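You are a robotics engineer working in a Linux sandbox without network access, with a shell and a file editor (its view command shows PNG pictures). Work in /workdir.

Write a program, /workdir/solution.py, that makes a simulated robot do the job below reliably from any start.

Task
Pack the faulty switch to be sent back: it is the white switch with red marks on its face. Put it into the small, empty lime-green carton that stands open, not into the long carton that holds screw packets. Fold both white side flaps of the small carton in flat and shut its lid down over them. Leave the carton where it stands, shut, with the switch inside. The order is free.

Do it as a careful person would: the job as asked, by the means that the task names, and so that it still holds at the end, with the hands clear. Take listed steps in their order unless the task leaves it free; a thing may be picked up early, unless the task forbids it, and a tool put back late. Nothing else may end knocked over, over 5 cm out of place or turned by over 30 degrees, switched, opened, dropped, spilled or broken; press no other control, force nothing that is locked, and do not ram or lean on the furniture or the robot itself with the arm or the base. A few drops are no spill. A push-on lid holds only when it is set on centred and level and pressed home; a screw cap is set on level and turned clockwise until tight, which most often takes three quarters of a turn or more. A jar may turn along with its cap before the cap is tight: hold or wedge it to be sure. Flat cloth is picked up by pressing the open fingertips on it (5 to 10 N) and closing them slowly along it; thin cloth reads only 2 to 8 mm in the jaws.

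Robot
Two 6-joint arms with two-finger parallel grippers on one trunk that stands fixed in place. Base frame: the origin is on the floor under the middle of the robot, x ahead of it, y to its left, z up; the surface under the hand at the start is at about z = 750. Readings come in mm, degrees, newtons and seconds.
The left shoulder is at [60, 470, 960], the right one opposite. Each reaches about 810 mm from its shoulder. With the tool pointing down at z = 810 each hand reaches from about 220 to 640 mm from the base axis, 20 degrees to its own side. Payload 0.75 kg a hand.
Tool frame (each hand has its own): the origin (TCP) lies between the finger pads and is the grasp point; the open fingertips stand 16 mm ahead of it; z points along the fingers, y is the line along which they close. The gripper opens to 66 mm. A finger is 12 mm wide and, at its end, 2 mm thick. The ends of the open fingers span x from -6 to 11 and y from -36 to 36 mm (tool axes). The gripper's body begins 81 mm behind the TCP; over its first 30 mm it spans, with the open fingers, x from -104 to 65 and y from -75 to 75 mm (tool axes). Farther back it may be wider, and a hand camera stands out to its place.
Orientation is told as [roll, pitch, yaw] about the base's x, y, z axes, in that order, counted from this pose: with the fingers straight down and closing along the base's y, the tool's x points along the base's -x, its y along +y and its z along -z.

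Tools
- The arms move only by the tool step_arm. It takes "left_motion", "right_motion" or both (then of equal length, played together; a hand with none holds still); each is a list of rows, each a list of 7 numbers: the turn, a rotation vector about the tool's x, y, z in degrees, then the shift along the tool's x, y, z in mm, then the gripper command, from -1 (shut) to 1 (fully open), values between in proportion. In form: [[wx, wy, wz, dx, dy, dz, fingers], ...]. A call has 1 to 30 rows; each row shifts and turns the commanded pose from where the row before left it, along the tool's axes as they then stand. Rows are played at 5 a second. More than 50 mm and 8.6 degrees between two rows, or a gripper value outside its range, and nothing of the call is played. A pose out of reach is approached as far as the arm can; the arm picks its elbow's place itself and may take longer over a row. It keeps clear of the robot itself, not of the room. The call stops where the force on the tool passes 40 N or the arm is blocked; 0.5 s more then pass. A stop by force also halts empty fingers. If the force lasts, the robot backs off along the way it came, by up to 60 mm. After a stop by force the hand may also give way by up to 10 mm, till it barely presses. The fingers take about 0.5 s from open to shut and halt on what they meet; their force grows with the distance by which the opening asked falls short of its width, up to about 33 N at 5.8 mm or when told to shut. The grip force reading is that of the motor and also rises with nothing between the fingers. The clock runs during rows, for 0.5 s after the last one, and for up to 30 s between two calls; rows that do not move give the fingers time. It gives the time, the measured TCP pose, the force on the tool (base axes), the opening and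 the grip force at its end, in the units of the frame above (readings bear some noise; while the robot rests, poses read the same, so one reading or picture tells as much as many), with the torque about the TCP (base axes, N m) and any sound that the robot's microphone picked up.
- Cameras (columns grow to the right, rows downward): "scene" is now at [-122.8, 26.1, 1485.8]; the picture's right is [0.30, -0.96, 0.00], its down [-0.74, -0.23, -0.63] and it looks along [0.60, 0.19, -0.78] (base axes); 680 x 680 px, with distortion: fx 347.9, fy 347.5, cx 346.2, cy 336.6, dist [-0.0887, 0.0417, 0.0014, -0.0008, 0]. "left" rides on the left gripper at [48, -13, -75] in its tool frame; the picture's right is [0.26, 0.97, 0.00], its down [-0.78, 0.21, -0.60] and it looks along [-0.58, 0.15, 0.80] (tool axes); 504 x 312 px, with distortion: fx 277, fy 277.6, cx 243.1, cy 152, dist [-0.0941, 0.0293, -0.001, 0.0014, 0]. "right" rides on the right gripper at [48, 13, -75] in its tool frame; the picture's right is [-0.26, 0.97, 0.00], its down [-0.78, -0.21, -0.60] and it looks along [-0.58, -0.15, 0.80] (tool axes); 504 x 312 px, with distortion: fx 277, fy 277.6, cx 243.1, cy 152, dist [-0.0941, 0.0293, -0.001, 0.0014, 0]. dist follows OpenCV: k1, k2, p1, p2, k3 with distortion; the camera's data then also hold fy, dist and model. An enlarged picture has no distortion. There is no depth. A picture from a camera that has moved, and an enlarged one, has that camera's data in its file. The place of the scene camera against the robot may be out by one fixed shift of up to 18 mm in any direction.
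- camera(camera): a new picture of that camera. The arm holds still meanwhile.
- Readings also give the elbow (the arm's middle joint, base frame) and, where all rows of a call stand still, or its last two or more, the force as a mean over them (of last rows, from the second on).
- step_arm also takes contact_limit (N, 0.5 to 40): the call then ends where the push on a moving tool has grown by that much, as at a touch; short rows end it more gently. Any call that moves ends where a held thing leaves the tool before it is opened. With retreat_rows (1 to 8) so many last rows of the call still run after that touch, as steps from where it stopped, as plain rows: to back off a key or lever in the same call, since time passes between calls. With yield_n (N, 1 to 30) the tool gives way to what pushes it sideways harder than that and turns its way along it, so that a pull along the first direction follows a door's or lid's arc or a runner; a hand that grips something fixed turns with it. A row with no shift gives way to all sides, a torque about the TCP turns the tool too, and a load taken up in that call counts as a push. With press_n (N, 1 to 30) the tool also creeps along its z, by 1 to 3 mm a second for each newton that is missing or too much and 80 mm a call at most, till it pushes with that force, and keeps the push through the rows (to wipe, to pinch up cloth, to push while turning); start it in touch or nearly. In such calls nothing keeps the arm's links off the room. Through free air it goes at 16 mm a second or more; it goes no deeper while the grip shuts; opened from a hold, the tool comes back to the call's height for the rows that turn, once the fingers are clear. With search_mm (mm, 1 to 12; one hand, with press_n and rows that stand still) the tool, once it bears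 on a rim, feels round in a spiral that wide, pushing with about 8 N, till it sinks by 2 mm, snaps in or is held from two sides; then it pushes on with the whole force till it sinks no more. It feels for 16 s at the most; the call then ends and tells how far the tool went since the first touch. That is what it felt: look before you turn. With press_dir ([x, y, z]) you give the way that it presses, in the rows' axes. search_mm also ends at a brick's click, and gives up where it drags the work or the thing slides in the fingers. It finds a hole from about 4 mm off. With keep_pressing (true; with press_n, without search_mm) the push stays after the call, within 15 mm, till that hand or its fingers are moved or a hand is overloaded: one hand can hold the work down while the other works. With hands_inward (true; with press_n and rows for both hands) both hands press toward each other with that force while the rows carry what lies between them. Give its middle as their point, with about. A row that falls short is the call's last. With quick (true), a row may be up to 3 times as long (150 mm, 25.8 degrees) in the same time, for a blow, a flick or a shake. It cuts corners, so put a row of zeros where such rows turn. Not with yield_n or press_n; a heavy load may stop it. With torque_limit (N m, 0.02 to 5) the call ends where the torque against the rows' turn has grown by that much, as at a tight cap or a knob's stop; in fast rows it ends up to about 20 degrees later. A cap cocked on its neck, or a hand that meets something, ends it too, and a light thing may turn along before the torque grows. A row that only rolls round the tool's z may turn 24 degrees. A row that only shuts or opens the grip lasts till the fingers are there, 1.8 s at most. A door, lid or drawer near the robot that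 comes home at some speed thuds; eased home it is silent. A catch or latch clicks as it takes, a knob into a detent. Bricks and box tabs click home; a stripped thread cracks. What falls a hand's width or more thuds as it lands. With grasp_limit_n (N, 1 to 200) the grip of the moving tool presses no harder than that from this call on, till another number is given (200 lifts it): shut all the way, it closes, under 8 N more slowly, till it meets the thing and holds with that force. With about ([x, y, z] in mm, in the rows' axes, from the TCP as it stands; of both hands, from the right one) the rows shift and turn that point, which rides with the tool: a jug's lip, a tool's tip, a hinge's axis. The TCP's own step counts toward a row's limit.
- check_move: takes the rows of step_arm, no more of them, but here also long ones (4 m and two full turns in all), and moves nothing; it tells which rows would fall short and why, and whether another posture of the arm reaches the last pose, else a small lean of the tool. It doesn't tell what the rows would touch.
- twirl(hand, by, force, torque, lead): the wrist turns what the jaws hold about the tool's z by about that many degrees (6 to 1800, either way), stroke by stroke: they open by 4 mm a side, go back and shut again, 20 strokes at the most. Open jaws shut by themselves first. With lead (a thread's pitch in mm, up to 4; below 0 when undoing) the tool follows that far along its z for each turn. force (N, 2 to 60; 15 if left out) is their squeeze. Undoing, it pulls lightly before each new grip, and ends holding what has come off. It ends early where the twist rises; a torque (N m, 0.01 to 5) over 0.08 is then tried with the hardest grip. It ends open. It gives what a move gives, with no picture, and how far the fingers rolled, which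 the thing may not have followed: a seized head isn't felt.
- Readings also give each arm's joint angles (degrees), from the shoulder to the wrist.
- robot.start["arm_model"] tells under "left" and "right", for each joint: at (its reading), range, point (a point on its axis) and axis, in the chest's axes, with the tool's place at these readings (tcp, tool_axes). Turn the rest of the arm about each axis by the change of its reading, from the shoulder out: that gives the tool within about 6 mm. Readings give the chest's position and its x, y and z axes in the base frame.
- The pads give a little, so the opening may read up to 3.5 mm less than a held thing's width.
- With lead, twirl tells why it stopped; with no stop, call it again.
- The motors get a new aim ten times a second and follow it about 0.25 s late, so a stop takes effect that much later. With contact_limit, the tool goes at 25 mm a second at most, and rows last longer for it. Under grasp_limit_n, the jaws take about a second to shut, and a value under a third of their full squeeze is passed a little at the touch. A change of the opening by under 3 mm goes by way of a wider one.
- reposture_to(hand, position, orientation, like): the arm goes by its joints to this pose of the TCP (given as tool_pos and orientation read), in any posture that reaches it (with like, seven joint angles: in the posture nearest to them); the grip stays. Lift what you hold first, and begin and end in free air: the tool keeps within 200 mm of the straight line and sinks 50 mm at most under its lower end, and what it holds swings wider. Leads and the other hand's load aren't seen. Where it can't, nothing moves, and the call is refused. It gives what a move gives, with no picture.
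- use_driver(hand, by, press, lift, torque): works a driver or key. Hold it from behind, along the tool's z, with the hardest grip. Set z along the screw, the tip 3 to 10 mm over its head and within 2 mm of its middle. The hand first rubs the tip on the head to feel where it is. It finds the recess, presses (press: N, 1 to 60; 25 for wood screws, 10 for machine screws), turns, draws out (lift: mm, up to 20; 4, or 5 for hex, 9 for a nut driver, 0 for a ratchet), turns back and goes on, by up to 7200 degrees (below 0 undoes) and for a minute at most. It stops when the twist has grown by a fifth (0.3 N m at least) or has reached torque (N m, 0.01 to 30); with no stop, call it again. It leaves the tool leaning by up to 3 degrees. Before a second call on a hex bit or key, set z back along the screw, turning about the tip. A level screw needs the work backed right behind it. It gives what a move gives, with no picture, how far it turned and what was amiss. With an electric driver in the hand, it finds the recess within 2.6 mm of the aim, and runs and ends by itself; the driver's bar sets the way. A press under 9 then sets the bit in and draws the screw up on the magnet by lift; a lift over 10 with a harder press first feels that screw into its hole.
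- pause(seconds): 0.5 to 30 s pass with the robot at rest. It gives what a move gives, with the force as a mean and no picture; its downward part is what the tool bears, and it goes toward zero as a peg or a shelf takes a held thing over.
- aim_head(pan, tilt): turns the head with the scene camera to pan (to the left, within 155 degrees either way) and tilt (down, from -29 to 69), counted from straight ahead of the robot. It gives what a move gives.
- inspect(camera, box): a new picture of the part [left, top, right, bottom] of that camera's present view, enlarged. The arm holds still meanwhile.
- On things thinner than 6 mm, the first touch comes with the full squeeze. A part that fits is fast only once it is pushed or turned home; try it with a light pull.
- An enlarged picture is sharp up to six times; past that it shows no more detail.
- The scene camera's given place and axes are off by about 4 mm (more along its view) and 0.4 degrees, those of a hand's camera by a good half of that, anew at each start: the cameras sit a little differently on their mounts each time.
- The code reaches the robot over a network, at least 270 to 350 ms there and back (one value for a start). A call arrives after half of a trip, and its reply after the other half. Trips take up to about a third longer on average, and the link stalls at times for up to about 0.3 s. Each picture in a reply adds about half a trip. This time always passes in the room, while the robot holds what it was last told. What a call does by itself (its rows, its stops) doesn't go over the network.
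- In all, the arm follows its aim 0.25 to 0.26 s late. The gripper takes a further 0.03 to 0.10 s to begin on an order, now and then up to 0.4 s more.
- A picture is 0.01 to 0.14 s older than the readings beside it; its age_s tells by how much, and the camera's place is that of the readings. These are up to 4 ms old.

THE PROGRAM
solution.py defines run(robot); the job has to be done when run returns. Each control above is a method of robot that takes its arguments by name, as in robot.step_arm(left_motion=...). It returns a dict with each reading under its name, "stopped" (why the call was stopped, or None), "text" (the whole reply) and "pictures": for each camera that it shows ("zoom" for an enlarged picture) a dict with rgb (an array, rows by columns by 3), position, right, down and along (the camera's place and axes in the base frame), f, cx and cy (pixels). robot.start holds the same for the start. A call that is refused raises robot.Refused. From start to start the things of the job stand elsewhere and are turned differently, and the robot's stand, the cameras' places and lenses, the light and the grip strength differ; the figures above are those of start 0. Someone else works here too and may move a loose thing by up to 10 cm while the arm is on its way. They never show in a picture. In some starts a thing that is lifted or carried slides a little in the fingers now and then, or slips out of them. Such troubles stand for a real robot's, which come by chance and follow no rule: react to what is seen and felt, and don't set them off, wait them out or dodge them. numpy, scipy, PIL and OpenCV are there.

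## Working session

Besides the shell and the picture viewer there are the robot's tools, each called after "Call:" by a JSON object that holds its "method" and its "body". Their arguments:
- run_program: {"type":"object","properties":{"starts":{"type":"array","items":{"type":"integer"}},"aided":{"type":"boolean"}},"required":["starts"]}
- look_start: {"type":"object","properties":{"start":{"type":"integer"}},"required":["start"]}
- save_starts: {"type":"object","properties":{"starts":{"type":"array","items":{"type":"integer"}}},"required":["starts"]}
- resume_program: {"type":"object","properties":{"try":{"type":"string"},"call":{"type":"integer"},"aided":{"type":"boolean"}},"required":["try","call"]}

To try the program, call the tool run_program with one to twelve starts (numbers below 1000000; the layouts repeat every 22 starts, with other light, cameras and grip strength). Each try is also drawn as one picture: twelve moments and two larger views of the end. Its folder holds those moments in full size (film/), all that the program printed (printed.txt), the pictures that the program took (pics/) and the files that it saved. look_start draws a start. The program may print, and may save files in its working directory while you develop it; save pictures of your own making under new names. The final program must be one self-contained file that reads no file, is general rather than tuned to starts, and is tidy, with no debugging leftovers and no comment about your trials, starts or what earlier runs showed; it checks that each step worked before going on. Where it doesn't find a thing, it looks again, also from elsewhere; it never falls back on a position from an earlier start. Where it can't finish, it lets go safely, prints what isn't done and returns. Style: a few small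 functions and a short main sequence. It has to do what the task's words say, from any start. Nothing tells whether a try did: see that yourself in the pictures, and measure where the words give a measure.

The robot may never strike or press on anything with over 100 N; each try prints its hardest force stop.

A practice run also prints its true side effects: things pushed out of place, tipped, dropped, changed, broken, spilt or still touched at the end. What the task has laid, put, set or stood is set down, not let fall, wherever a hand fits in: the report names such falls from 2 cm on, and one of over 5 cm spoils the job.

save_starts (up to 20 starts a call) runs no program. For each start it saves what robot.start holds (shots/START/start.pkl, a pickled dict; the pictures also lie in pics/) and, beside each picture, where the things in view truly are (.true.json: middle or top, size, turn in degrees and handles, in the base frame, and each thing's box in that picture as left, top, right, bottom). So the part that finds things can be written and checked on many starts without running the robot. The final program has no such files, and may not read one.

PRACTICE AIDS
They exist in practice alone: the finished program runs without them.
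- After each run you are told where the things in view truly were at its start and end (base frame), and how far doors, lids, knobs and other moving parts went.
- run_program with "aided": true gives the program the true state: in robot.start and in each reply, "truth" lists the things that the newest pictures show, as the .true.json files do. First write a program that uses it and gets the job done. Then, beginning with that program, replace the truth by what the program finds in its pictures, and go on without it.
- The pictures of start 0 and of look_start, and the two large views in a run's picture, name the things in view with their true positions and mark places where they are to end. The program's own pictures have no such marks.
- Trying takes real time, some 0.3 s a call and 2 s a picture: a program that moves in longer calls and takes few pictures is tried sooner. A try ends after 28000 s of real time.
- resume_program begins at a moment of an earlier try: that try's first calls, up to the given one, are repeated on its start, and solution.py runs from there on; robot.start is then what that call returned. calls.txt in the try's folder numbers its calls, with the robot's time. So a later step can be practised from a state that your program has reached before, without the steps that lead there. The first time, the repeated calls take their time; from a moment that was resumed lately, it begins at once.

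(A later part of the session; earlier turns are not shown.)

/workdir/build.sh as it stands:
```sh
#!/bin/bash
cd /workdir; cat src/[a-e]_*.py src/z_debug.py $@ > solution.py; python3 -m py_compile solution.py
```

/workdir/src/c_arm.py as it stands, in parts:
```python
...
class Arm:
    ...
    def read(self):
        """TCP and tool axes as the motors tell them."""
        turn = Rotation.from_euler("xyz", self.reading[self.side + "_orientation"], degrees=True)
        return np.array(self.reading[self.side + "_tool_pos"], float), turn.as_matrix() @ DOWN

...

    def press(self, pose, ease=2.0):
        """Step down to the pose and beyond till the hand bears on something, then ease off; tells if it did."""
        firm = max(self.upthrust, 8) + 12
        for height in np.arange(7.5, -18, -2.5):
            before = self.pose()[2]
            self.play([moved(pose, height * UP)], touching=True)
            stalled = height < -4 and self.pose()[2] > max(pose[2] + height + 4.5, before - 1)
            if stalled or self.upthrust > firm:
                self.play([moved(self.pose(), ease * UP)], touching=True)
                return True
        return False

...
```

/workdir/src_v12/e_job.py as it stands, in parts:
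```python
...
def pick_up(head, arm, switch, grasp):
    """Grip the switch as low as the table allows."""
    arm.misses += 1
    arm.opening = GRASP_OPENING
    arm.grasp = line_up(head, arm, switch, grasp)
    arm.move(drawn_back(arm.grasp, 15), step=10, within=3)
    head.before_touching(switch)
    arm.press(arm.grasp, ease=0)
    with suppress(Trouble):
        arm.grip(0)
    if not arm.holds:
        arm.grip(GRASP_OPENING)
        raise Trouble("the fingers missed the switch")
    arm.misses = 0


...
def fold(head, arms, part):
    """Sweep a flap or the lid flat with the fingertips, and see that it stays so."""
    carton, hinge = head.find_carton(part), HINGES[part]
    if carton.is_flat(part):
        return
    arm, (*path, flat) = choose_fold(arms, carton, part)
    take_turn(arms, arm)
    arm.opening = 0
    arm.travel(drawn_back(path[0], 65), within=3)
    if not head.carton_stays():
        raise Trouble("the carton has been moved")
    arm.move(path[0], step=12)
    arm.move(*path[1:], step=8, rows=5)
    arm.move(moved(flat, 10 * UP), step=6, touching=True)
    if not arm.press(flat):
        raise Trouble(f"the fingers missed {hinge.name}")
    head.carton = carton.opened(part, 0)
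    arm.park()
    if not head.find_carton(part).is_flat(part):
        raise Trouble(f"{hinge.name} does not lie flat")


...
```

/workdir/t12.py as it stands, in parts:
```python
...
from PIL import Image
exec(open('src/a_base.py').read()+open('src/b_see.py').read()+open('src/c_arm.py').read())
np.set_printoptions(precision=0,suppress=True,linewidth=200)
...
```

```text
truly, parts that move: small lime carton left flap turns from 0 (shut) to 175 (open) degrees: 130 at the start, -0 to 130.1 on the way, -0 at the end; small lime carton right flap turns from 0 (shut) to 175 (open) degrees: 130 at the start, -0 to 130.2 on the way, -0 at the end; small lime carton lid turns from 0 (shut) to 170 (open) degrees: 130.2 at the start, -0 to 130.8 on the way, -0 at the end; piano switch rocker turns from 0 (shut) to 10 (open) degrees: 0 at the start, 0 to 0 on the way, 0 at the end; piano switch rocker turns from 0 (shut) to 10 (open) degrees: 0 at the start, 0 to 0 on the way, 0 at the end; piano switch rocker turns from 0 (shut) to 10 (open) degrees: 0 at the start, 0 to 0 on the way, 0 at the end; earbud case lid turns from 0 (shut) to 100 (open) degrees: -0 at the start, -0 to -0 on the way, -0 at the end; red tester power switch turns from -7 (shut) to 7 (open) degrees: -7 at the start, -7 to -7 on the way, -7 at the end
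Done: the switch is in the carton, with the flaps folded in and the lid shut.
```

```bash
cd /workdir && head -c 600 runs/046_start942897/calls.txt; echo; grep -n -i "stop" runs/046_start942897/calls.txt | cut -c1-400; echo; cat runs/046_start942897/printed.txt; echo; tail -22 runs/046_start814026/calls.txt | cut -c1-220; ls runs/046_start942897/pics | grep png | tr '\n' ' '
```

```text
1 2.8 s step_arm
2 7.1 s step_arm
3 8.6 s aim_head
4 8.9 s camera
5 11.1 s inspect
6 15.1 s step_arm
7 15.4 s camera
8 21.1 s step_arm
9 21.4 s camera
10 29.0 s step_arm
11 29.3 s camera
12 36.8 s step_arm
13 37.2 s inspect
14 42.5 s step_arm
15 42.8 s camera
16 48.5 s step_arm
17 48.9 s camera
18 54.4 s step_arm
19 54.9 s camera
20 62.5 s step_arm
21 62.9 s inspect
22 63.9 s inspect
23 64.5 s inspect
24 100.0 s step_arm
25 100.3 s camera
26 101.8 s step_arm
27 102.3 s camera
28 104.1 s step_arm
29 105.2 s step_arm
30 106.2 s step_arm
31 107.2 s step_arm
32 108.3 s step_arm
33 109.4 s step_arm

Done: the switch is in the carton, with the flaps folded in and the lid shut.

110 231.9 s inspect
111 235.1 s step_arm
112 237.0 s step_arm
113 238.9 s step_arm
114 240.9 s step_arm
115 242.8 s step_arm
116 244.6 s step_arm
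117 246.5 s step_arm
118 248.4 s step_arm
119 250.2 s step_arm
120 251.8 s step_arm
121 253.1 s step_arm
122 254.3 s step_arm
123 255.4 s step_arm
124 256.4 s step_arm
125 257.5 s step_arm
126 258.6 s step_arm
127 259.6 s step_arm
128 260.7 s step_arm
129 263.3 s step_arm
130 268.0 s step_arm
131 268.4 s inspect
000_left.png 000_right.png 000_scene.png 005_scene.png 006_zoom.png 009_right.png 012_right.png 015_right.png 018_zoom.png 021_left.png 024_left.png 027_left.png 030_zoom.png 031_zoom.png 032_zoom.png 035_right.png 037_right.png 055_zoom.png 074_right.png 078_zoom.png 079_zoom.png 083_zoom.png 104_zoom.png 105_zoom.png 111_zoom.png 131_zoom.png 132_zoom.png 139_zoom.png 142_scene.png 165_zoom.png 
```

```bash
cd /workdir && ./build.sh && sed -n 28,48p runs/046_start942897/calls.txt | tr '\n' ';'
```

```text
28 104.1 s step_arm;29 105.2 s step_arm;30 106.2 s step_arm;31 107.2 s step_arm;32 108.3 s step_arm;33 109.4 s step_arm;34 110.5 s step_arm;35 111.6 s step_arm;36 112.8 s step_arm;37 113.8 s step_arm;38 114.9 s step_arm;39 116.1 s step_arm;40 119.4 s step_arm;41 122.2 s step_arm;42 122.6 s inspect;43 125.4 s step_arm;44 126.7 s step_arm;45 128.9 s step_arm;46 130.0 s step_arm;47 131.0 s step_arm;48 132.1 s step_arm;
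```

Call:
{"method": "run_program", "body": {"starts": [942897,814026], "aided": true}}

```text
start 942897: the program ran to its end; ended at 296 s after 136 calls; force stops 1, the hardest at 53 N; side effects: none; picture: runs/047_start942897/film.png
truly, at the start (base frame, mm): red-crossed returned switch middle [297.0, -282.0, 758.0], turned -72.0 degrees; small lime carton middle [307.0, -93.0, 782.0], turned 70.0 degrees; small lime carton left flap middle [260.0, -204.0, 838.0], turned to 130.0 degrees (shut 0.0, open 175.0); small lime carton right flap middle [341.0, 22.0, 838.0], turned to 130.0 degrees (shut 0.0, open 175.0); small lime carton lid middle [207.0, -57.0, 870.0], turned to 130.2 degrees (shut 0.0, open 170.0); green card scrap middle [460.0, -66.0, 753.0], its own corners [[431.0, -50.0, 753.0], [466.0, -99.0, 753.0], [489.0, -82.0, 752.0], [454.0, -34.0, 754.0]], 100% lying open; clear wrapper middle [504.0, 116.0, 755.0], its own corners [[445.0, 136.0, 753.0], [515.0, 54.0, 753.0], [564.0, 100.0, 755.0], [496.0, 178.0, 757.0]], 98% lying open; blue bottle cap middle [260.0, 260.0, 758.0], turned -90.0 degrees; piano switch rocker middle [297.0, -282.0, 769.0], turned to 0.0 degrees (shut 0.0, open 10.0); clear wrapper middle [548.0, 11.0, 755.0], its own corners [[502.0, -14.0, 752.0], [576.0, -32.0, 764.0], [595.0, 32.0, 752.0], [517.0, 55.0, 754.0]], 95% lying open; clear wrapper middle [484.0, -175.0, 754.0], its own corners [[513.0, -232.0, 752.0], [530.0, -133.0, 752.0], [460.0, -117.0, 755.0], [435.0, -214.0, 752.0]], 98% lying open; clear wrapper middle [499.0, 214.0, 756.0], its own corners [[441.0, 188.0, 756.0], [547.0, 173.0, 753.0], [557.0, 239.0, 760.0], [452.0, 257.0, 753.0]], 100% lying open; piano switch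 rocker middle [609.0, -66.0, 771.0], turned to 0.0 degrees (shut 0.0, open 10.0); wrapped piano switch middle [609.0, -66.0, 761.0], turned -35.0 degrees; clear switch sleeve middle [625.0, -77.0, 761.0], its own corners [[564.0, -61.0, 762.0], [662.0, -129.0, 757.0], [686.0, -95.0, 757.0], [589.0, -26.0, 762.0]], 85% lying open; clear wrapper middle [622.0, 118.0, 756.0], its own corners [[610.0, 60.0, 766.0], [684.0, 118.0, 759.0], [632.0, 177.0, 753.0], [562.0, 120.0, 752.0]], 100% lying open
truly, at the end (base frame, mm): small lime carton middle [311.0, -88.0, 782.0], turned 70.0 degrees; small lime carton left flap middle [282.0, -149.0, 813.0], turned to 0.0 degrees (shut 0.0, open 175.0); small lime carton right flap middle [327.0, -24.0, 813.0], turned to 0.0 degrees (shut 0.0, open 175.0); small lime carton lid middle [317.0, -91.0, 815.0], turned to -0.0 degrees (shut 0.0, open 170.0); blanking plate middle [468.0, -565.0, 782.0], turned -97.0 degrees; blanking plate middle [404.0, -576.0, 768.0], turned 180.0 degrees; blanking plate middle [453.0, -573.0, 766.0], turned 37.0 degrees; blanking plate middle [455.0, -600.0, 765.0], turned -180.0 degrees; blanking plate middle [492.0, -561.0, 764.0], turned -97.0 degrees; green bottle cap middle [441.0, -638.0, 762.0], turned -90.0 degrees; blanking plate middle [526.0, -589.0, 774.0], turned 152.0 degrees; spare phone middle [264.0, -618.0, 755.0], turned -82.0 degrees; socket insert middle [521.0, -578.0, 760.0], turned 7.0 degrees; fennel sachet middle [454.0, -639.0, 754.0], its own corners [[414.0, -604.0, 754.0], [414.0, -674.0, 754.0], [495.0, -674.0, 754.0], [495.0, -604.0, 754.0]], 100% lying open; torn-open carton middle [562.0, 500.0, 753.0], its own corners [[431.0, 404.0, 754.0], [686.0, 396.0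, 757.0], [693.0, 595.0, 752.0], [438.0, 604.0, 754.0]], 100% lying open; torn-open carton middle [570.0, 530.0, 756.0], its own corners [[442.0, 629.0, 760.0], [504.0, 383.0, 763.0], [698.0, 431.0, 765.0], [636.0, 677.0, 759.0]], 100% lying open
truly, parts that move: small lime carton left flap turns from 0 (shut) to 175 (open) degrees: 130 at the start, -0 to 130.1 on the way, 0 at the end; small lime carton right flap turns from 0 (shut) to 175 (open) degrees: 130 at the start, -0 to 130.2 on the way, 0 at the end; small lime carton lid turns from 0 (shut) to 170 (open) degrees: 130.2 at the start, 0 to 130.8 on the way, -0 at the end; piano switch rocker turns from 0 (shut) to 10 (open) degrees: 0 at the start, 0 to 0 on the way, 0 at the end; piano switch rocker turns from 0 (shut) to 10 (open) degrees: 0 at the start, 0 to 0 on the way, 0 at the end; piano switch rocker turns from 0 (shut) to 10 (open) degrees: 0 at the start, 0 to 0 on the way, 0 at the end; red tester power switch turns from -7 (shut) to 7 (open) degrees: -7 at the start, -7 to -7 on the way, -7 at the end; piano switch rocker turns from 0 (shut) to 10 (open) degrees: 0 at the start, 0 to 0 on the way, 0 at the end
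Done: the switch is in the carton, with the flaps folded in and the lid shut.

start 814026: the program ran to its end; ended at 287 s after 136 calls; force stops 0; side effects: none; picture: runs/047_start814026/film.png
truly, at the start (base frame, mm): red-crossed returned switch middle [357.0, -210.0, 758.0], turned 174.0 degrees; small lime carton middle [389.0, -19.0, 782.0], turned -35.0 degrees; small lime carton left flap middle [295.0, 55.0, 838.0], turned to 130.0 degrees (shut 0.0, open 175.0); small lime carton right flap middle [491.0, -82.0, 838.0], turned to 130.0 degrees (shut 0.0, open 175.0); small lime carton lid middle [450.0, 68.0, 870.0], turned to 130.2 degrees (shut 0.0, open 170.0); piano switch rocker middle [357.0, -210.0, 769.0], turned to 0.0 degrees (shut 0.0, open 10.0); blue bottle cap middle [395.0, 238.0, 758.0], turned -90.0 degrees; clear wrapper middle [584.0, -125.0, 754.0], its own corners [[613.0, -182.0, 752.0], [630.0, -83.0, 752.0], [560.0, -67.0, 755.0], [535.0, -163.0, 752.0]], 98% lying open; green card scrap middle [560.0, -16.0, 753.0], its own corners [[531.0, 0.0, 753.0], [566.0, -48.0, 753.0], [589.0, -32.0, 752.0], [554.0, 16.0, 754.0]], 100% lying open
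truly, at the end (base frame, mm): red-crossed returned switch middle [385.0, -23.0, 760.0], turned -125.0 degrees; small lime carton middle [393.0, -24.0, 782.0], turned -35.0 degrees; small lime carton left flap middle [343.0, 20.0, 813.0], turned to 0.0 degrees (shut 0.0, open 175.0); small lime carton right flap middle [452.0, -56.0, 813.0], turned to 0.0 degrees (shut 0.0, open 175.0); small lime carton lid middle [389.0, -30.0, 815.0], turned to -0.0 degrees (shut 0.0, open 170.0); spare phone middle [364.0, -568.0, 755.0], turned -82.0 degrees; blanking plate middle [504.0, -526.0, 768.0], turned 180.0 degrees; blanking plate middle [568.0, -515.0, 782.0], turned -97.0 degrees; earbud case lid middle [449.0, -668.0, 774.0], turned to -0.0 degrees (shut 0.0, open 100.0); blanking plate middle [553.0, -523.0, 766.0], turned 37.0 degrees; blanking plate middle [556.0, -550.0, 765.0], turned -180.0 degrees; green bottle cap middle [541.0, -588.0, 762.0], turned -90.0 degrees; earbud case middle [449.0, -666.0, 760.0], turned -42.0 degrees; blanking plate middle [592.0, -511.0, 764.0], turned -96.0 degrees; fennel sachet middle [555.0, -589.0, 754.0], its own corners [[514.0, -554.0, 754.0], [514.0, -624.0, 754.0], [595.0, -624.0, 754.0], [595.0, -554.0, 754.0]], 100% lying open; blue bottle cap middle [395.0, 238.0, 758.0], turned -90.0 degrees
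truly, parts that move: small lime carton left flap turns from 0 (shut) to 175 (open) degrees: 130 at the start, -0 to 130.1 on the way, 0 at the end; small lime carton right flap turns from 0 (shut) to 175 (open) degrees: 130 at the start, -0 to 130.2 on the way, 0 at the end; small lime carton lid turns from 0 (shut) to 170 (open) degrees: 130.2 at the start, -0 to 130.8 on the way, -0 at the end; piano switch rocker turns from 0 (shut) to 10 (open) degrees: 0 at the start, 0 to 0 on the way, 0 at the end; earbud case lid turns from 0 (shut) to 100 (open) degrees: -0 at the start, -0 to -0 on the way, -0 at the end; piano switch rocker turns from 0 (shut) to 10 (open) degrees: 0 at the start, 0 to 0 on the way, 0 at the end; piano switch rocker turns from 0 (shut) to 10 (open) degrees: 0 at the start, 0 to 0 on the way, 0 at the end; piano switch rocker turns from 0 (shut) to 10 (open) degrees: 0 at the start, 0 to 0 on the way, 0 at the end
Done: the switch is in the carton, with the flaps folded in and the lid shut.
```

```bash
cd /workdir && cp final_v12.py solution.py; grep -n -B14 -A3 "stopped" runs/047_start942897/log.txt | cut -c1-250; echo; grep "^play" runs/047_start814026/log.txt | tail -12 | cut -c1-170; echo; grep -h "stopped" runs/0[2-4]*/log.txt | grep -o "[a-z_]*<[a-z_]*\|limit at [0-9]* N" | paste - - | sort | uniq -c
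```

```text
31-spot [ 287.3 -288.2  759.2] -69.8
32-play r 98.3 line_up<pick_up [ 293 -306  803   -6   19  110] err [ 0.  -0.2 -0.2] Fz 5.9 gap 45.9   T [307 -93 782] 70 0 [130 130 130.2] sw [297 -282 758] -72 0
33-spot [ 287.5 -286.9  756.7] -69.7
34-play r 100.5 pick_up<advance [ 287 -288  775   -7   19  110] err [-1.4  0.7 -1.1] Fz 5.2 gap 45.9   T [307 -93 782] 70 0 [130 130 130.2] sw [297 -282 758] -72 0
35-play r 101.6 press<pick_up [ 286 -282  767   -6   19  110] err [-0.3  1.4 -1.1] Fz 6.5 gap 45.9   T [307 -93 782] 70 0 [130 130 130.2] sw [297 -282 758] -72 0
36-play r 102.6 press<pick_up [ 287 -281  765   -6   19  111] err [ 0.4  2.5 -0.2] Fz 5.5 gap 45.9   T [307 -93 782] 70 0 [130 130 130.2] sw [297 -282 758] -72 0
37-play r 103.9 press<pick_up [ 287 -281  762   -6   19  111] err [ 0.2  2.1 -1.2] Fz 5.8 gap 45.9   T [307 -93 782] 70 0 [130 130 130.2] sw [297 -282 758] -72 0
38-play r 105.0 press<pick_up [ 287 -282  760   -6   19  110] err [ 0.6  1.3 -0.2] Fz 6.5 gap 45.9   T [307 -93 782] 70 0 [130 130 130.2] sw [297 -282 758] -72 0
39-play r 106.0 press<pick_up [ 286 -282  758   -6   19  110] err [-0.6  1.3 -0.4] Fz 6.3 gap 45.9   T [307 -93 782] 70 0 [130 130 130.2] sw [297 -282 758] -72 0
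40-play r 107.1 press<pick_up [ 287 -281  757   -6   19  110] err [0.4 2.2 0.9] Fz 6.0 gap 45.9   T [307 -93 782] 70 0 [130 130 130.2] sw [297 -282 758] -72 0
41-play r 108.2 press<pick_up [ 287 -281  755   -6   19  111] err [1.1 2.  1.6] Fz 5.1 gap 45.9   T [307 -93 782] 70 0 [130 130 130.2] sw [297 -282 758] -72 0
42-play r 109.2 press<pick_up [ 287 -281  753   -6   19  110] err [0.2 2.1 2.4] Fz 11.2 gap 46.2   T [307 -93 782] 70 0 [130 130 130.2] sw [297 -282 758] -72 0
43-play r 110.3 press<pick_up [ 287 -281  753   -6   19  111] err [0.5 2.3 4.9] Fz 22.4 gap 46.6   T [307 -93 782] 70 0 [130 130 130.2] sw [297 -282 758] -72 0
44-play r 111.3 press<pick_up [ 287 -281  753   -6   19  110] err [-0.3 -0.3 -0.2] Fz 10.2 gap 45.9   T [307 -93 782] 70 0 [130 130 130.2] sw [297 -282 758] -72 0
45:play r 112.5 grip<pick_up [ 280 -284  753   -7   19  110] err  Fz -1.9 gap 28.5 stopped in row 1 (right hand): the force on the tool passed its limit at 53 N (the readings are from after the stop); the commanded pose is now the measured one  T [30
46-play r 115.7 rise<travel [ 308 -358  974   -7   19  110] err [-1.3  0.5  3.7] Fz -9.5 gap 24.4   T [307 -93 782] 70 0 [130 130 130.2] sw [317 -354 980] -70 1
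47-play r 118.6 travel<carry [ 337 -120  972   -8    5  160] err [0.5 0.1 1.6] Fz -6.1 gap 24.4   T [307 -93 782] 70 0 [130 130 130.2] sw [341 -114 978] -20 9
48-fit 11 190.82028953847538 [305.3 -99.4 750. ] 70.4 [130.2 129.5 129.9] [191. 191. 191.]

play l 268.9 fold<persist [369 -57 850   1  -7  55] err [-0.5 -1.6  0.2] Fz -1.7 gap 0.0   T [393 -24 782] -35 0 [0 0 19.3] sw [385 -23 760] -125 0
play l 270.4 fold<persist [368 -59 834   2  -6  55] err [ 0.9 -0.   0.8] Fz 2.9 gap 0.0   T [393 -24 782] -35 0 [-0 -0 10.1] sw [385 -23 760] -125 0
play l 271.7 fold<persist [366 -62 824   3  -5  55] err [-0.  -0.8 -0.8] Fz -0.7 gap 0.0   T [393 -24 782] -35 0 [-0 -0 5] sw [385 -23 760] -125 0
play l 272.8 press<fold [365 -59 818   3  -5  55] err [-1.5  1.5 -5. ] Fz 2.1 gap 0.0   T [393 -24 782] -35 0 [-0 -0 1.3] sw [385 -23 760] -125 0
play l 273.9 press<fold [365 -60 818   3  -5  55] err [-1.   0.8 -2. ] Fz -6.7 gap 0.0   T [393 -24 782] -35 0 [-0 -0 0.9] sw [385 -23 760] -125 0
play l 275.0 press<fold [364 -60 817   3  -5  55] err [-1.6  0.9 -0.4] Fz -2.8 gap 0.0   T [393 -24 782] -35 0 [-0 -0 0.9] sw [385 -23 760] -125 0
play l 276.0 press<fold [365 -60 817   3  -4  55] err [-1.1  0.6  2. ] Fz 0.2 gap 0.0   T [393 -24 782] -35 0 [-0 -0 0.9] sw [385 -23 760] -125 0
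play l 277.1 press<fold [365 -61 817   3  -5  55] err [-0.6  0.1  4. ] Fz 2.3 gap 0.0   T [393 -24 782] -35 0 [-0 -0 0.8] sw [385 -23 760] -125 0
play l 278.2 press<fold [366 -62 817   3  -5  55] err [ 0.1 -1.   6.4] Fz 6.7 gap 0.0   T [393 -24 782] -35 0 [-0 -0 0.6] sw [385 -23 760] -125 0
play l 279.3 press<fold [366 -61 816   3  -5  55] err [ 0.   0.3 -3.1] Fz 6.5 gap 0.0   T [393 -24 782] -35 0 [-0 -0 0.1] sw [385 -23 760] -125 0
play l 281.8 rise<travel [358 -48 968   6 -10  55] err [ 0.2  1.2 -1.6] Fz -8.3 gap 0.0   T [393 -24 782] -35 0 [0 0 -0] sw [385 -23 760] -125 0
play l 286.5 travel<park [ 348  471 1067    1   -1    0] err [-2.2  0.7  6.7] Fz -8.1 gap 0.0   T [393 -24 782] -35 0 [0 0 -0] sw [385 -23 760] -125 0

      1 grip<pick_up	limit at 40 N
      1 grip<pick_up	limit at 53 N
      1 limit at 40 N	limit at 40 N
      1 limit at 40 N	play<press
      1 limit at 40 N	play<rise
      1 play<press	limit at 40 N
      1 play<travel	grip<pick_up
```

```bash
cd /workdir && cat > /tmp/ease.py <<'E'
import glob,re,numpy as np,collections
st=collections.defaultdict(list)
for f in sorted(glob.glob('runs/*/log.txt')):
    n=int(f.split('/')[1][:3])
    if n<22: continue
    L=[l for l in open(f) if l.startswith('play')]
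    def p(l):
        pose=[float(x) for x in re.search(r'\[([^\]]*)\]',l).group(1).split()]
        e=re.search(r'err \[([^\]]*)\]',l)
        return pose,float(re.search(r'Fz (\S+)',l).group(1)),([float(x) for x in e.group(1).split()] if e else None)
    for i in range(1,len(L)-1):
        k=L[i].split()[3]
        if k.startswith('press<') and L[i+1].split()[3]!=k:
            a,b,c=p(L[i-1]),p(L[i]),p(L[i+1])
            ease={'press<pick_up':0,'press<set_down':2,'press<fold':2}.get(k,3)
            if b[2] and a[2]: st[k].append((a[2][2],a[1],b[2][2]+ease,b[1],c[1],np.hypot(c[0][0]-b[0][0],c[0][1]-b[0][1])))
for k,v in st.items():
    v=np.array(v); print(k,len(v),'cols: shortfall, Fz at stop, lift, Fz after, Fz next, xy jump next')
    print(np.percentile(v,[0,5,25,50,75,95,100],axis=0).round(1))
E
python3 /tmp/ease.py
```

```text
press<pick_up 94 cols: shortfall, Fz at stop, lift, Fz after, Fz next, xy jump next
[[ 1.600e+00 -2.700e+00 -2.200e+00 -1.240e+01 -1.030e+01  0.000e+00]
 [ 3.600e+00  9.700e+00 -2.000e+00 -9.600e+00 -9.800e+00  1.300e+00]
 [ 4.900e+00  1.420e+01 -1.800e+00 -1.400e+00 -9.000e+00  3.600e+00]
 [ 5.800e+00  1.770e+01 -1.000e-01  5.000e+00 -8.400e+00  2.310e+01]
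 [ 6.600e+00  2.240e+01  1.000e-01  1.050e+01 -7.700e+00  5.900e+01]
 [ 8.900e+00  2.760e+01  2.000e+00  1.480e+01  1.000e-01  1.184e+02]
 [ 1.090e+01  3.030e+01  6.800e+00  1.740e+01  6.900e+00  1.611e+02]]
press<set_down 73 cols: shortfall, Fz at stop, lift, Fz after, Fz next, xy jump next
[[  4.6  -2.6  -0.4  -6.9 -10.1  10.4]
 [  4.8   8.4  -0.3  -4.7  -9.6  15. ]
 [  5.7  11.5  -0.1  -2.6  -9.   18.4]
 [  6.4  14.2   0.1  -0.6  -8.3  22.4]
 [  7.3  17.4   0.3   1.   -6.4  36.7]
 [ 10.9  21.2   2.3   3.1  -4.6  41.2]
 [ 12.4  22.2   4.7   5.1  -3.   64.5]]
press<fold 128 cols: shortfall, Fz at stop, lift, Fz after, Fz next, xy jump next
[[  4.4   1.   -1.1  -6.5 -10.    0. ]
 [  4.9   6.5   0.   -3.5  -9.4   0. ]
 [  6.2  13.    0.1  -1.2  -8.8   1. ]
 [  7.2  16.4   0.3   0.3  -8.3   2. ]
 [  9.   19.5   0.5   2.1  -7.3   3.6]
 [ 12.   22.6   1.6   5.4   6.4  32.2]
 [ 17.   25.5   5.2   8.5   8.6  44.9]]
press<make_room 2 cols: shortfall, Fz at stop, lift, Fz after, Fz next, xy jump next
[[ 6.4 18.2  4.8  5.5 12.3 84.5]
 [ 6.6 18.3  4.8  5.8 12.4 84.7]
 [ 7.4 18.6  5.   7.  12.9 85.4]
 [ 8.4 19.   5.1  8.4 13.5 86.2]
 [ 9.3 19.5  5.2  9.9 14.1 87.1]
 [10.1 19.8  5.4 11.1 14.6 87.8]
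 [10.3 19.9  5.4 11.4 14.7 87.9]]
press<drag 10 cols: shortfall, Fz at stop, lift, Fz after, Fz next, xy jump next
[[ -2.    4.4   2.    3.7 -12.5  58.3]
 [ -1.1   4.8   2.4   4.1 -11.4  69.5]
 [  0.8   5.8   2.9   5.6  -9.  117.8]
 [  3.4   8.    3.4   6.1  -8.5 119.4]
 [  6.2  12.1   3.9   9.3  -0.4 125.3]
 [  9.4  17.4   6.3  12.5   4.4 178.5]
 [ 11.6  21.6   6.4  14.2   5.  219.9]]
press<push 5 cols: shortfall, Fz at stop, lift, Fz after, Fz next, xy jump next
[[ 4.700e+00  1.240e+01  1.000e-01 -9.900e+00 -1.040e+01  1.146e+02]
 [ 5.500e+00  1.260e+01  1.000e-01 -8.900e+00 -1.010e+01  1.147e+02]
 [ 8.800e+00  1.360e+01  2.000e-01 -5.100e+00 -9.000e+00  1.151e+02]
 [ 9.500e+00  1.440e+01  3.000e-01 -4.500e+00 -5.900e+00  1.154e+02]
 [ 1.060e+01  2.030e+01  8.000e-01 -2.700e+00 -3.900e+00  1.191e+02]
 [ 1.150e+01  2.210e+01  2.200e+00 -2.200e+00  6.600e+00  1.201e+02]
 [ 1.170e+01  2.250e+01  2.500e+00 -2.100e+00  9.200e+00  1.203e+02]]
```

```bash
cd /workdir && python3 - <<'E'
import re
def sub(f,a,b):
    s=open(f).read(); assert s.count(a)==1,(f,a,s.count(a)); open(f,'w').write(s.replace(a,b))
sub('src/c_arm.py','''    def press(self, pose, ease=2.0):
        """Step down to the pose and beyond till the hand bears on something, then ease off; tells if it did."""
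''','''    def press(self, pose, ease=2.0, short=4.5):
        """Step down to the pose and beyond till the hand bears on something, then ease off; tells if it did.

        It bears when the force has grown, or when it stalls that many mm short of its aim.
        """
''')
sub('src/c_arm.py','pose[2] + height + 4.5,','pose[2] + height + short,')
sub('src/e_job.py','arm.press(arm.grasp, ease=0)','arm.press(arm.grasp, ease=1)')
sub('src/e_job.py','if not arm.press(flat):','if not arm.press(flat, short=9):')
E
./final.sh && diff solution.py final_v12.py; cp solution.py final_v13.py; rm -rf src_v13; cp -r src src_v13; ./build.sh
```

```text
1179 solution.py
705,709c705,706
<     def press(self, pose, ease=2.0, short=4.5):
<         """Step down to the pose and beyond till the hand bears on something, then ease off; tells if it did.
< 
<         It bears when the force has grown, or when it stalls that many mm short of its aim.
<         """
---
>     def press(self, pose, ease=2.0):
>         """Step down to the pose and beyond till the hand bears on something, then ease off; tells if it did."""
714c711
<             stalled = height < -4 and self.pose()[2] > max(pose[2] + height + short, before - 1)
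---
>             stalled = height < -4 and self.pose()[2] > max(pose[2] + height + 4.5, before - 1)
1029c1026
<     arm.press(arm.grasp, ease=1)
---
>     arm.press(arm.grasp, ease=0)
1138c1135
<     if not arm.press(flat, short=9):
---
>     if not arm.press(flat):
```

Call:
{"method": "run_program", "body": {"starts": [942897,814026], "aided": true}}

```text
start 942897: the program ran to its end; ended at 293 s after 137 calls; force stops 0; side effects: none; picture: runs/048_start942897/film.png
truly, at the start (base frame, mm): red-crossed returned switch middle [297.0, -282.0, 758.0], turned -72.0 degrees; small lime carton middle [307.0, -93.0, 782.0], turned 70.0 degrees; small lime carton left flap middle [260.0, -204.0, 838.0], turned to 130.0 degrees (shut 0.0, open 175.0); small lime carton right flap middle [341.0, 22.0, 838.0], turned to 130.0 degrees (shut 0.0, open 175.0); small lime carton lid middle [207.0, -57.0, 870.0], turned to 130.2 degrees (shut 0.0, open 170.0); green card scrap middle [460.0, -66.0, 753.0], its own corners [[431.0, -50.0, 753.0], [466.0, -99.0, 753.0], [489.0, -82.0, 752.0], [454.0, -34.0, 754.0]], 100% lying open; clear wrapper middle [504.0, 116.0, 755.0], its own corners [[445.0, 136.0, 753.0], [515.0, 54.0, 753.0], [564.0, 100.0, 755.0], [496.0, 178.0, 757.0]], 98% lying open; blue bottle cap middle [260.0, 260.0, 758.0], turned -90.0 degrees; piano switch rocker middle [297.0, -282.0, 769.0], turned to 0.0 degrees (shut 0.0, open 10.0); clear wrapper middle [548.0, 11.0, 755.0], its own corners [[502.0, -14.0, 752.0], [576.0, -32.0, 764.0], [595.0, 32.0, 752.0], [517.0, 55.0, 754.0]], 95% lying open; clear wrapper middle [484.0, -175.0, 754.0], its own corners [[513.0, -232.0, 752.0], [530.0, -133.0, 752.0], [460.0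, -117.0, 755.0], [435.0, -214.0, 752.0]], 98% lying open; clear wrapper middle [499.0, 214.0, 756.0], its own corners [[441.0, 188.0, 756.0], [547.0, 173.0, 753.0], [557.0, 239.0, 760.0], [452.0, 257.0, 753.0]], 100% lying open; piano switch rocker middle [609.0, -66.0, 771.0], turned to 0.0 degrees (shut 0.0, open 10.0); wrapped piano switch middle [609.0, -66.0, 761.0], turned -35.0 degrees; clear switch sleeve middle [625.0, -77.0, 761.0], its own corners [[564.0, -61.0, 762.0], [662.0, -129.0, 757.0], [686.0, -95.0, 757.0], [589.0, -26.0, 762.0]], 85% lying open; clear wrapper middle [622.0, 118.0, 756.0], its own corners [[610.0, 60.0, 766.0], [684.0, 118.0, 759.0], [632.0, 177.0, 753.0], [562.0, 120.0, 752.0]], 100% lying open
truly, at the end (base frame, mm): small lime carton middle [311.0, -94.0, 782.0], turned 70.0 degrees; small lime carton left flap middle [282.0, -154.0, 813.0], turned to 0.0 degrees (shut 0.0, open 175.0); small lime carton right flap middle [328.0, -29.0, 813.0], turned to 0.0 degrees (shut 0.0, open 175.0); small lime carton lid middle [318.0, -96.0, 815.0], turned to -0.0 degrees (shut 0.0, open 170.0); blanking plate middle [468.0, -565.0, 782.0], turned -97.0 degrees; blanking plate middle [404.0, -576.0, 768.0], turned 180.0 degrees; blanking plate middle [453.0, -573.0, 766.0], turned 37.0 degrees; blanking plate middle [455.0, -600.0, 765.0], turned -180.0 degrees; blanking plate middle [492.0, -561.0, 764.0], turned -97.0 degrees; green bottle cap middle [441.0, -638.0, 762.0], turned -90.0 degrees; blanking plate middle [526.0, -589.0, 774.0], turned 152.0 degrees; spare phone middle [264.0, -618.0, 755.0], turned -82.0 degrees; socket insert middle [521.0, -578.0, 760.0], turned 7.0 degrees; fennel sachet middle [454.0, -639.0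, 754.0], its own corners [[414.0, -604.0, 754.0], [414.0, -674.0, 754.0], [495.0, -674.0, 754.0], [495.0, -604.0, 754.0]], 100% lying open; piano switch rocker middle [579.0, -377.0, 771.0], turned to 0.0 degrees (shut 0.0, open 10.0); torn-open carton middle [562.0, 500.0, 753.0], its own corners [[431.0, 404.0, 754.0], [686.0, 396.0, 757.0], [693.0, 595.0, 752.0], [438.0, 604.0, 754.0]], 100% lying open
truly, parts that move: small lime carton left flap turns from 0 (shut) to 175 (open) degrees: 130 at the start, -0 to 130.1 on the way, 0 at the end; small lime carton right flap turns from 0 (shut) to 175 (open) degrees: 130 at the start, -0 to 130.2 on the way, 0 at the end; small lime carton lid turns from 0 (shut) to 170 (open) degrees: 130.2 at the start, -0 to 130.8 on the way, -0 at the end; piano switch rocker turns from 0 (shut) to 10 (open) degrees: 0 at the start, 0 to 0 on the way, 0 at the end; piano switch rocker turns from 0 (shut) to 10 (open) degrees: 0 at the start, 0 to 0 on the way, 0 at the end; piano switch rocker turns from 0 (shut) to 10 (open) degrees: 0 at the start, 0 to 0 on the way, 0 at the end; red tester power switch turns from -7 (shut) to 7 (open) degrees: -7 at the start, -7 to -7 on the way, -7 at the end; piano switch rocker turns from 0 (shut) to 10 (open) degrees: 0 at the start, 0 to 0 on the way, 0 at the end
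Done: the switch is in the carton, with the flaps folded in and the lid shut.

start 814026: the program ran to its end; ended at 285 s after 139 calls; force stops 0; side effects: none; picture: runs/048_start814026/film.png
truly, at the start (base frame, mm): red-crossed returned switch middle [357.0, -210.0, 758.0], turned 174.0 degrees; small lime carton middle [389.0, -19.0, 782.0], turned -35.0 degrees; small lime carton left flap middle [295.0, 55.0, 838.0], turned to 130.0 degrees (shut 0.0, open 175.0); small lime carton right flap middle [491.0, -82.0, 838.0], turned to 130.0 degrees (shut 0.0, open 175.0); small lime carton lid middle [450.0, 68.0, 870.0], turned to 130.2 degrees (shut 0.0, open 170.0); piano switch rocker middle [357.0, -210.0, 769.0], turned to 0.0 degrees (shut 0.0, open 10.0); blue bottle cap middle [395.0, 238.0, 758.0], turned -90.0 degrees; clear wrapper middle [584.0, -125.0, 754.0], its own corners [[613.0, -182.0, 752.0], [630.0, -83.0, 752.0], [560.0, -67.0, 755.0], [535.0, -163.0, 752.0]], 98% lying open; green card scrap middle [560.0, -16.0, 753.0], its own corners [[531.0, 0.0, 753.0], [566.0, -48.0, 753.0], [589.0, -32.0, 752.0], [554.0, 16.0, 754.0]], 100% lying open
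truly, at the end (base frame, mm): red-crossed returned switch middle [386.0, -23.0, 760.0], turned -123.0 degrees; small lime carton middle [395.0, -24.0, 782.0], turned -34.0 degrees; small lime carton left flap middle [344.0, 19.0, 813.0], turned to -0.0 degrees (shut 0.0, open 175.0); small lime carton right flap middle [454.0, -56.0, 813.0], turned to -0.0 degrees (shut 0.0, open 175.0); small lime carton lid middle [391.0, -30.0, 815.0], turned to -0.0 degrees (shut 0.0, open 170.0); spare phone middle [364.0, -568.0, 755.0], turned -82.0 degrees; blanking plate middle [504.0, -526.0, 768.0], turned 180.0 degrees; blanking plate middle [568.0, -515.0, 782.0], turned -97.0 degrees; blanking plate middle [553.0, -523.0, 766.0], turned 37.0 degrees; earbud case lid middle [449.0, -668.0, 774.0], turned to -0.0 degrees (shut 0.0, open 100.0); blanking plate middle [556.0, -550.0, 765.0], turned -180.0 degrees; green bottle cap middle [541.0, -588.0, 762.0], turned -90.0 degrees; earbud case middle [449.0, -666.0, 760.0], turned -42.0 degrees; blanking plate middle [592.0, -511.0, 764.0], turned -96.0 degrees; blue bottle cap middle [395.0, 238.0, 758.0], turned -90.0 degrees; fennel sachet middle [555.0, -589.0, 754.0], its own corners [[514.0, -554.0, 754.0], [514.0, -624.0, 754.0], [595.0, -624.0, 754.0], [595.0, -554.0, 754.0]], 100% lying open
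truly, parts that move: small lime carton left flap turns from 0 (shut) to 175 (open) degrees: 130 at the start, -0 to 130.1 on the way, -0 at the end; small lime carton right flap turns from 0 (shut) to 175 (open) degrees: 130 at the start, -0 to 130.2 on the way, -0 at the end; small lime carton lid turns from 0 (shut) to 170 (open) degrees: 130.2 at the start, -0 to 130.9 on the way, -0 at the end; piano switch rocker turns from 0 (shut) to 10 (open) degrees: 0 at the start, 0 to 0 on the way, 0 at the end; earbud case lid turns from 0 (shut) to 100 (open) degrees: -0 at the start, -0 to -0 on the way, -0 at the end; piano switch rocker turns from 0 (shut) to 10 (open) degrees: 0 at the start, 0 to 0 on the way, 0 at the end; piano switch rocker turns from 0 (shut) to 10 (open) degrees: 0 at the start, 0 to 0 on the way, 0 at the end; piano switch rocker turns from 0 (shut) to 10 (open) degrees: 0 at the start, 0 to 0 on the way, 0 at the end
Done: the switch is in the carton, with the flaps folded in and the lid shut.
```

```bash
cd /workdir && cp final_v13.py solution.py; for s in 942897 814026; do grep -B3 -A1 "grip<pick_up" runs/048_start$s/log.txt | cut -c1-165; grep "^play" runs/048_start$s/log.txt | tail -7 | head -5 | cut -c1-165; echo; done; cmp solution.py final_v13.py && echo tidy
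```

```text
play r 280.3 press<fold [ 338 -108  817    0    1  160] err [0.5 3.  3.8] Fz 7.0 gap 0.0   T [311 -93 782] 70 0 [-0 -0 0.1] sw [315 -93 760] -18 0
play r 281.4 press<fold [ 338 -108  816    0    1  160] err [0.7 2.9 5.9] Fz 11.9 gap 0.0   T [311 -94 782] 70 0 [-0 -0 -0] sw [315 -93 760] -18 0
play r 282.4 press<fold [ 339 -108  816    0    1  160] err [1.2 3.3 8.3] Fz 17.3 gap 0.0   T [312 -93 782] 70 0 [-0 -0 -0] sw [315 -92 760] -18 0
play r 283.5 press<fold [ 339 -108  816    0    1  160] err [ 2.   3.6 11. ] Fz 18.6 gap 0.0   T [312 -93 782] 70 0 [-0 -0 -0] sw [315 -92 760] -18 0
play r 284.5 press<fold [ 339 -108  816    0    1  160] err [ 0.   0.2 -1.9] Fz 3.1 gap 0.0   T [312 -92 782] 70 0 [0 0 -0] sw [316 -91 760] -18 0

play l 272.6 press<fold [368 -59 818   3  -4  55] err [ 0.4 -0.4  4.8] Fz 2.8 gap 0.0   T [394 -23 782] -34 0 [-0 -0 0.8] sw [385 -21 760] -123 0
play l 273.8 press<fold [368 -60 816   3  -5  56] err [ 0.6 -0.8  5.9] Fz 3.8 gap 0.0   T [394 -23 782] -34 0 [0 0 -0] sw [385 -21 760] -123 0
play l 274.9 press<fold [368 -61 816   3  -5  56] err [ 1.  -1.6  8.3] Fz 11.5 gap 0.0   T [394 -24 782] -34 0 [0 0 -0] sw [385 -22 760] -123 0
play l 276.0 press<fold [369 -61 816   3  -5  55] err [ 1.7 -2.1 10.7] Fz 12.5 gap 0.0   T [395 -24 782] -34 0 [-0 -0 -0] sw [386 -23 760] -123 0
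play l 277.1 press<fold [369 -61 817   3  -5  55] err [-0.2  0.5 -1.4] Fz 0.7 gap 0.0   T [395 -25 782] -34 0 [0 0 -0] sw [386 -23 760] -123 0

tidy
```

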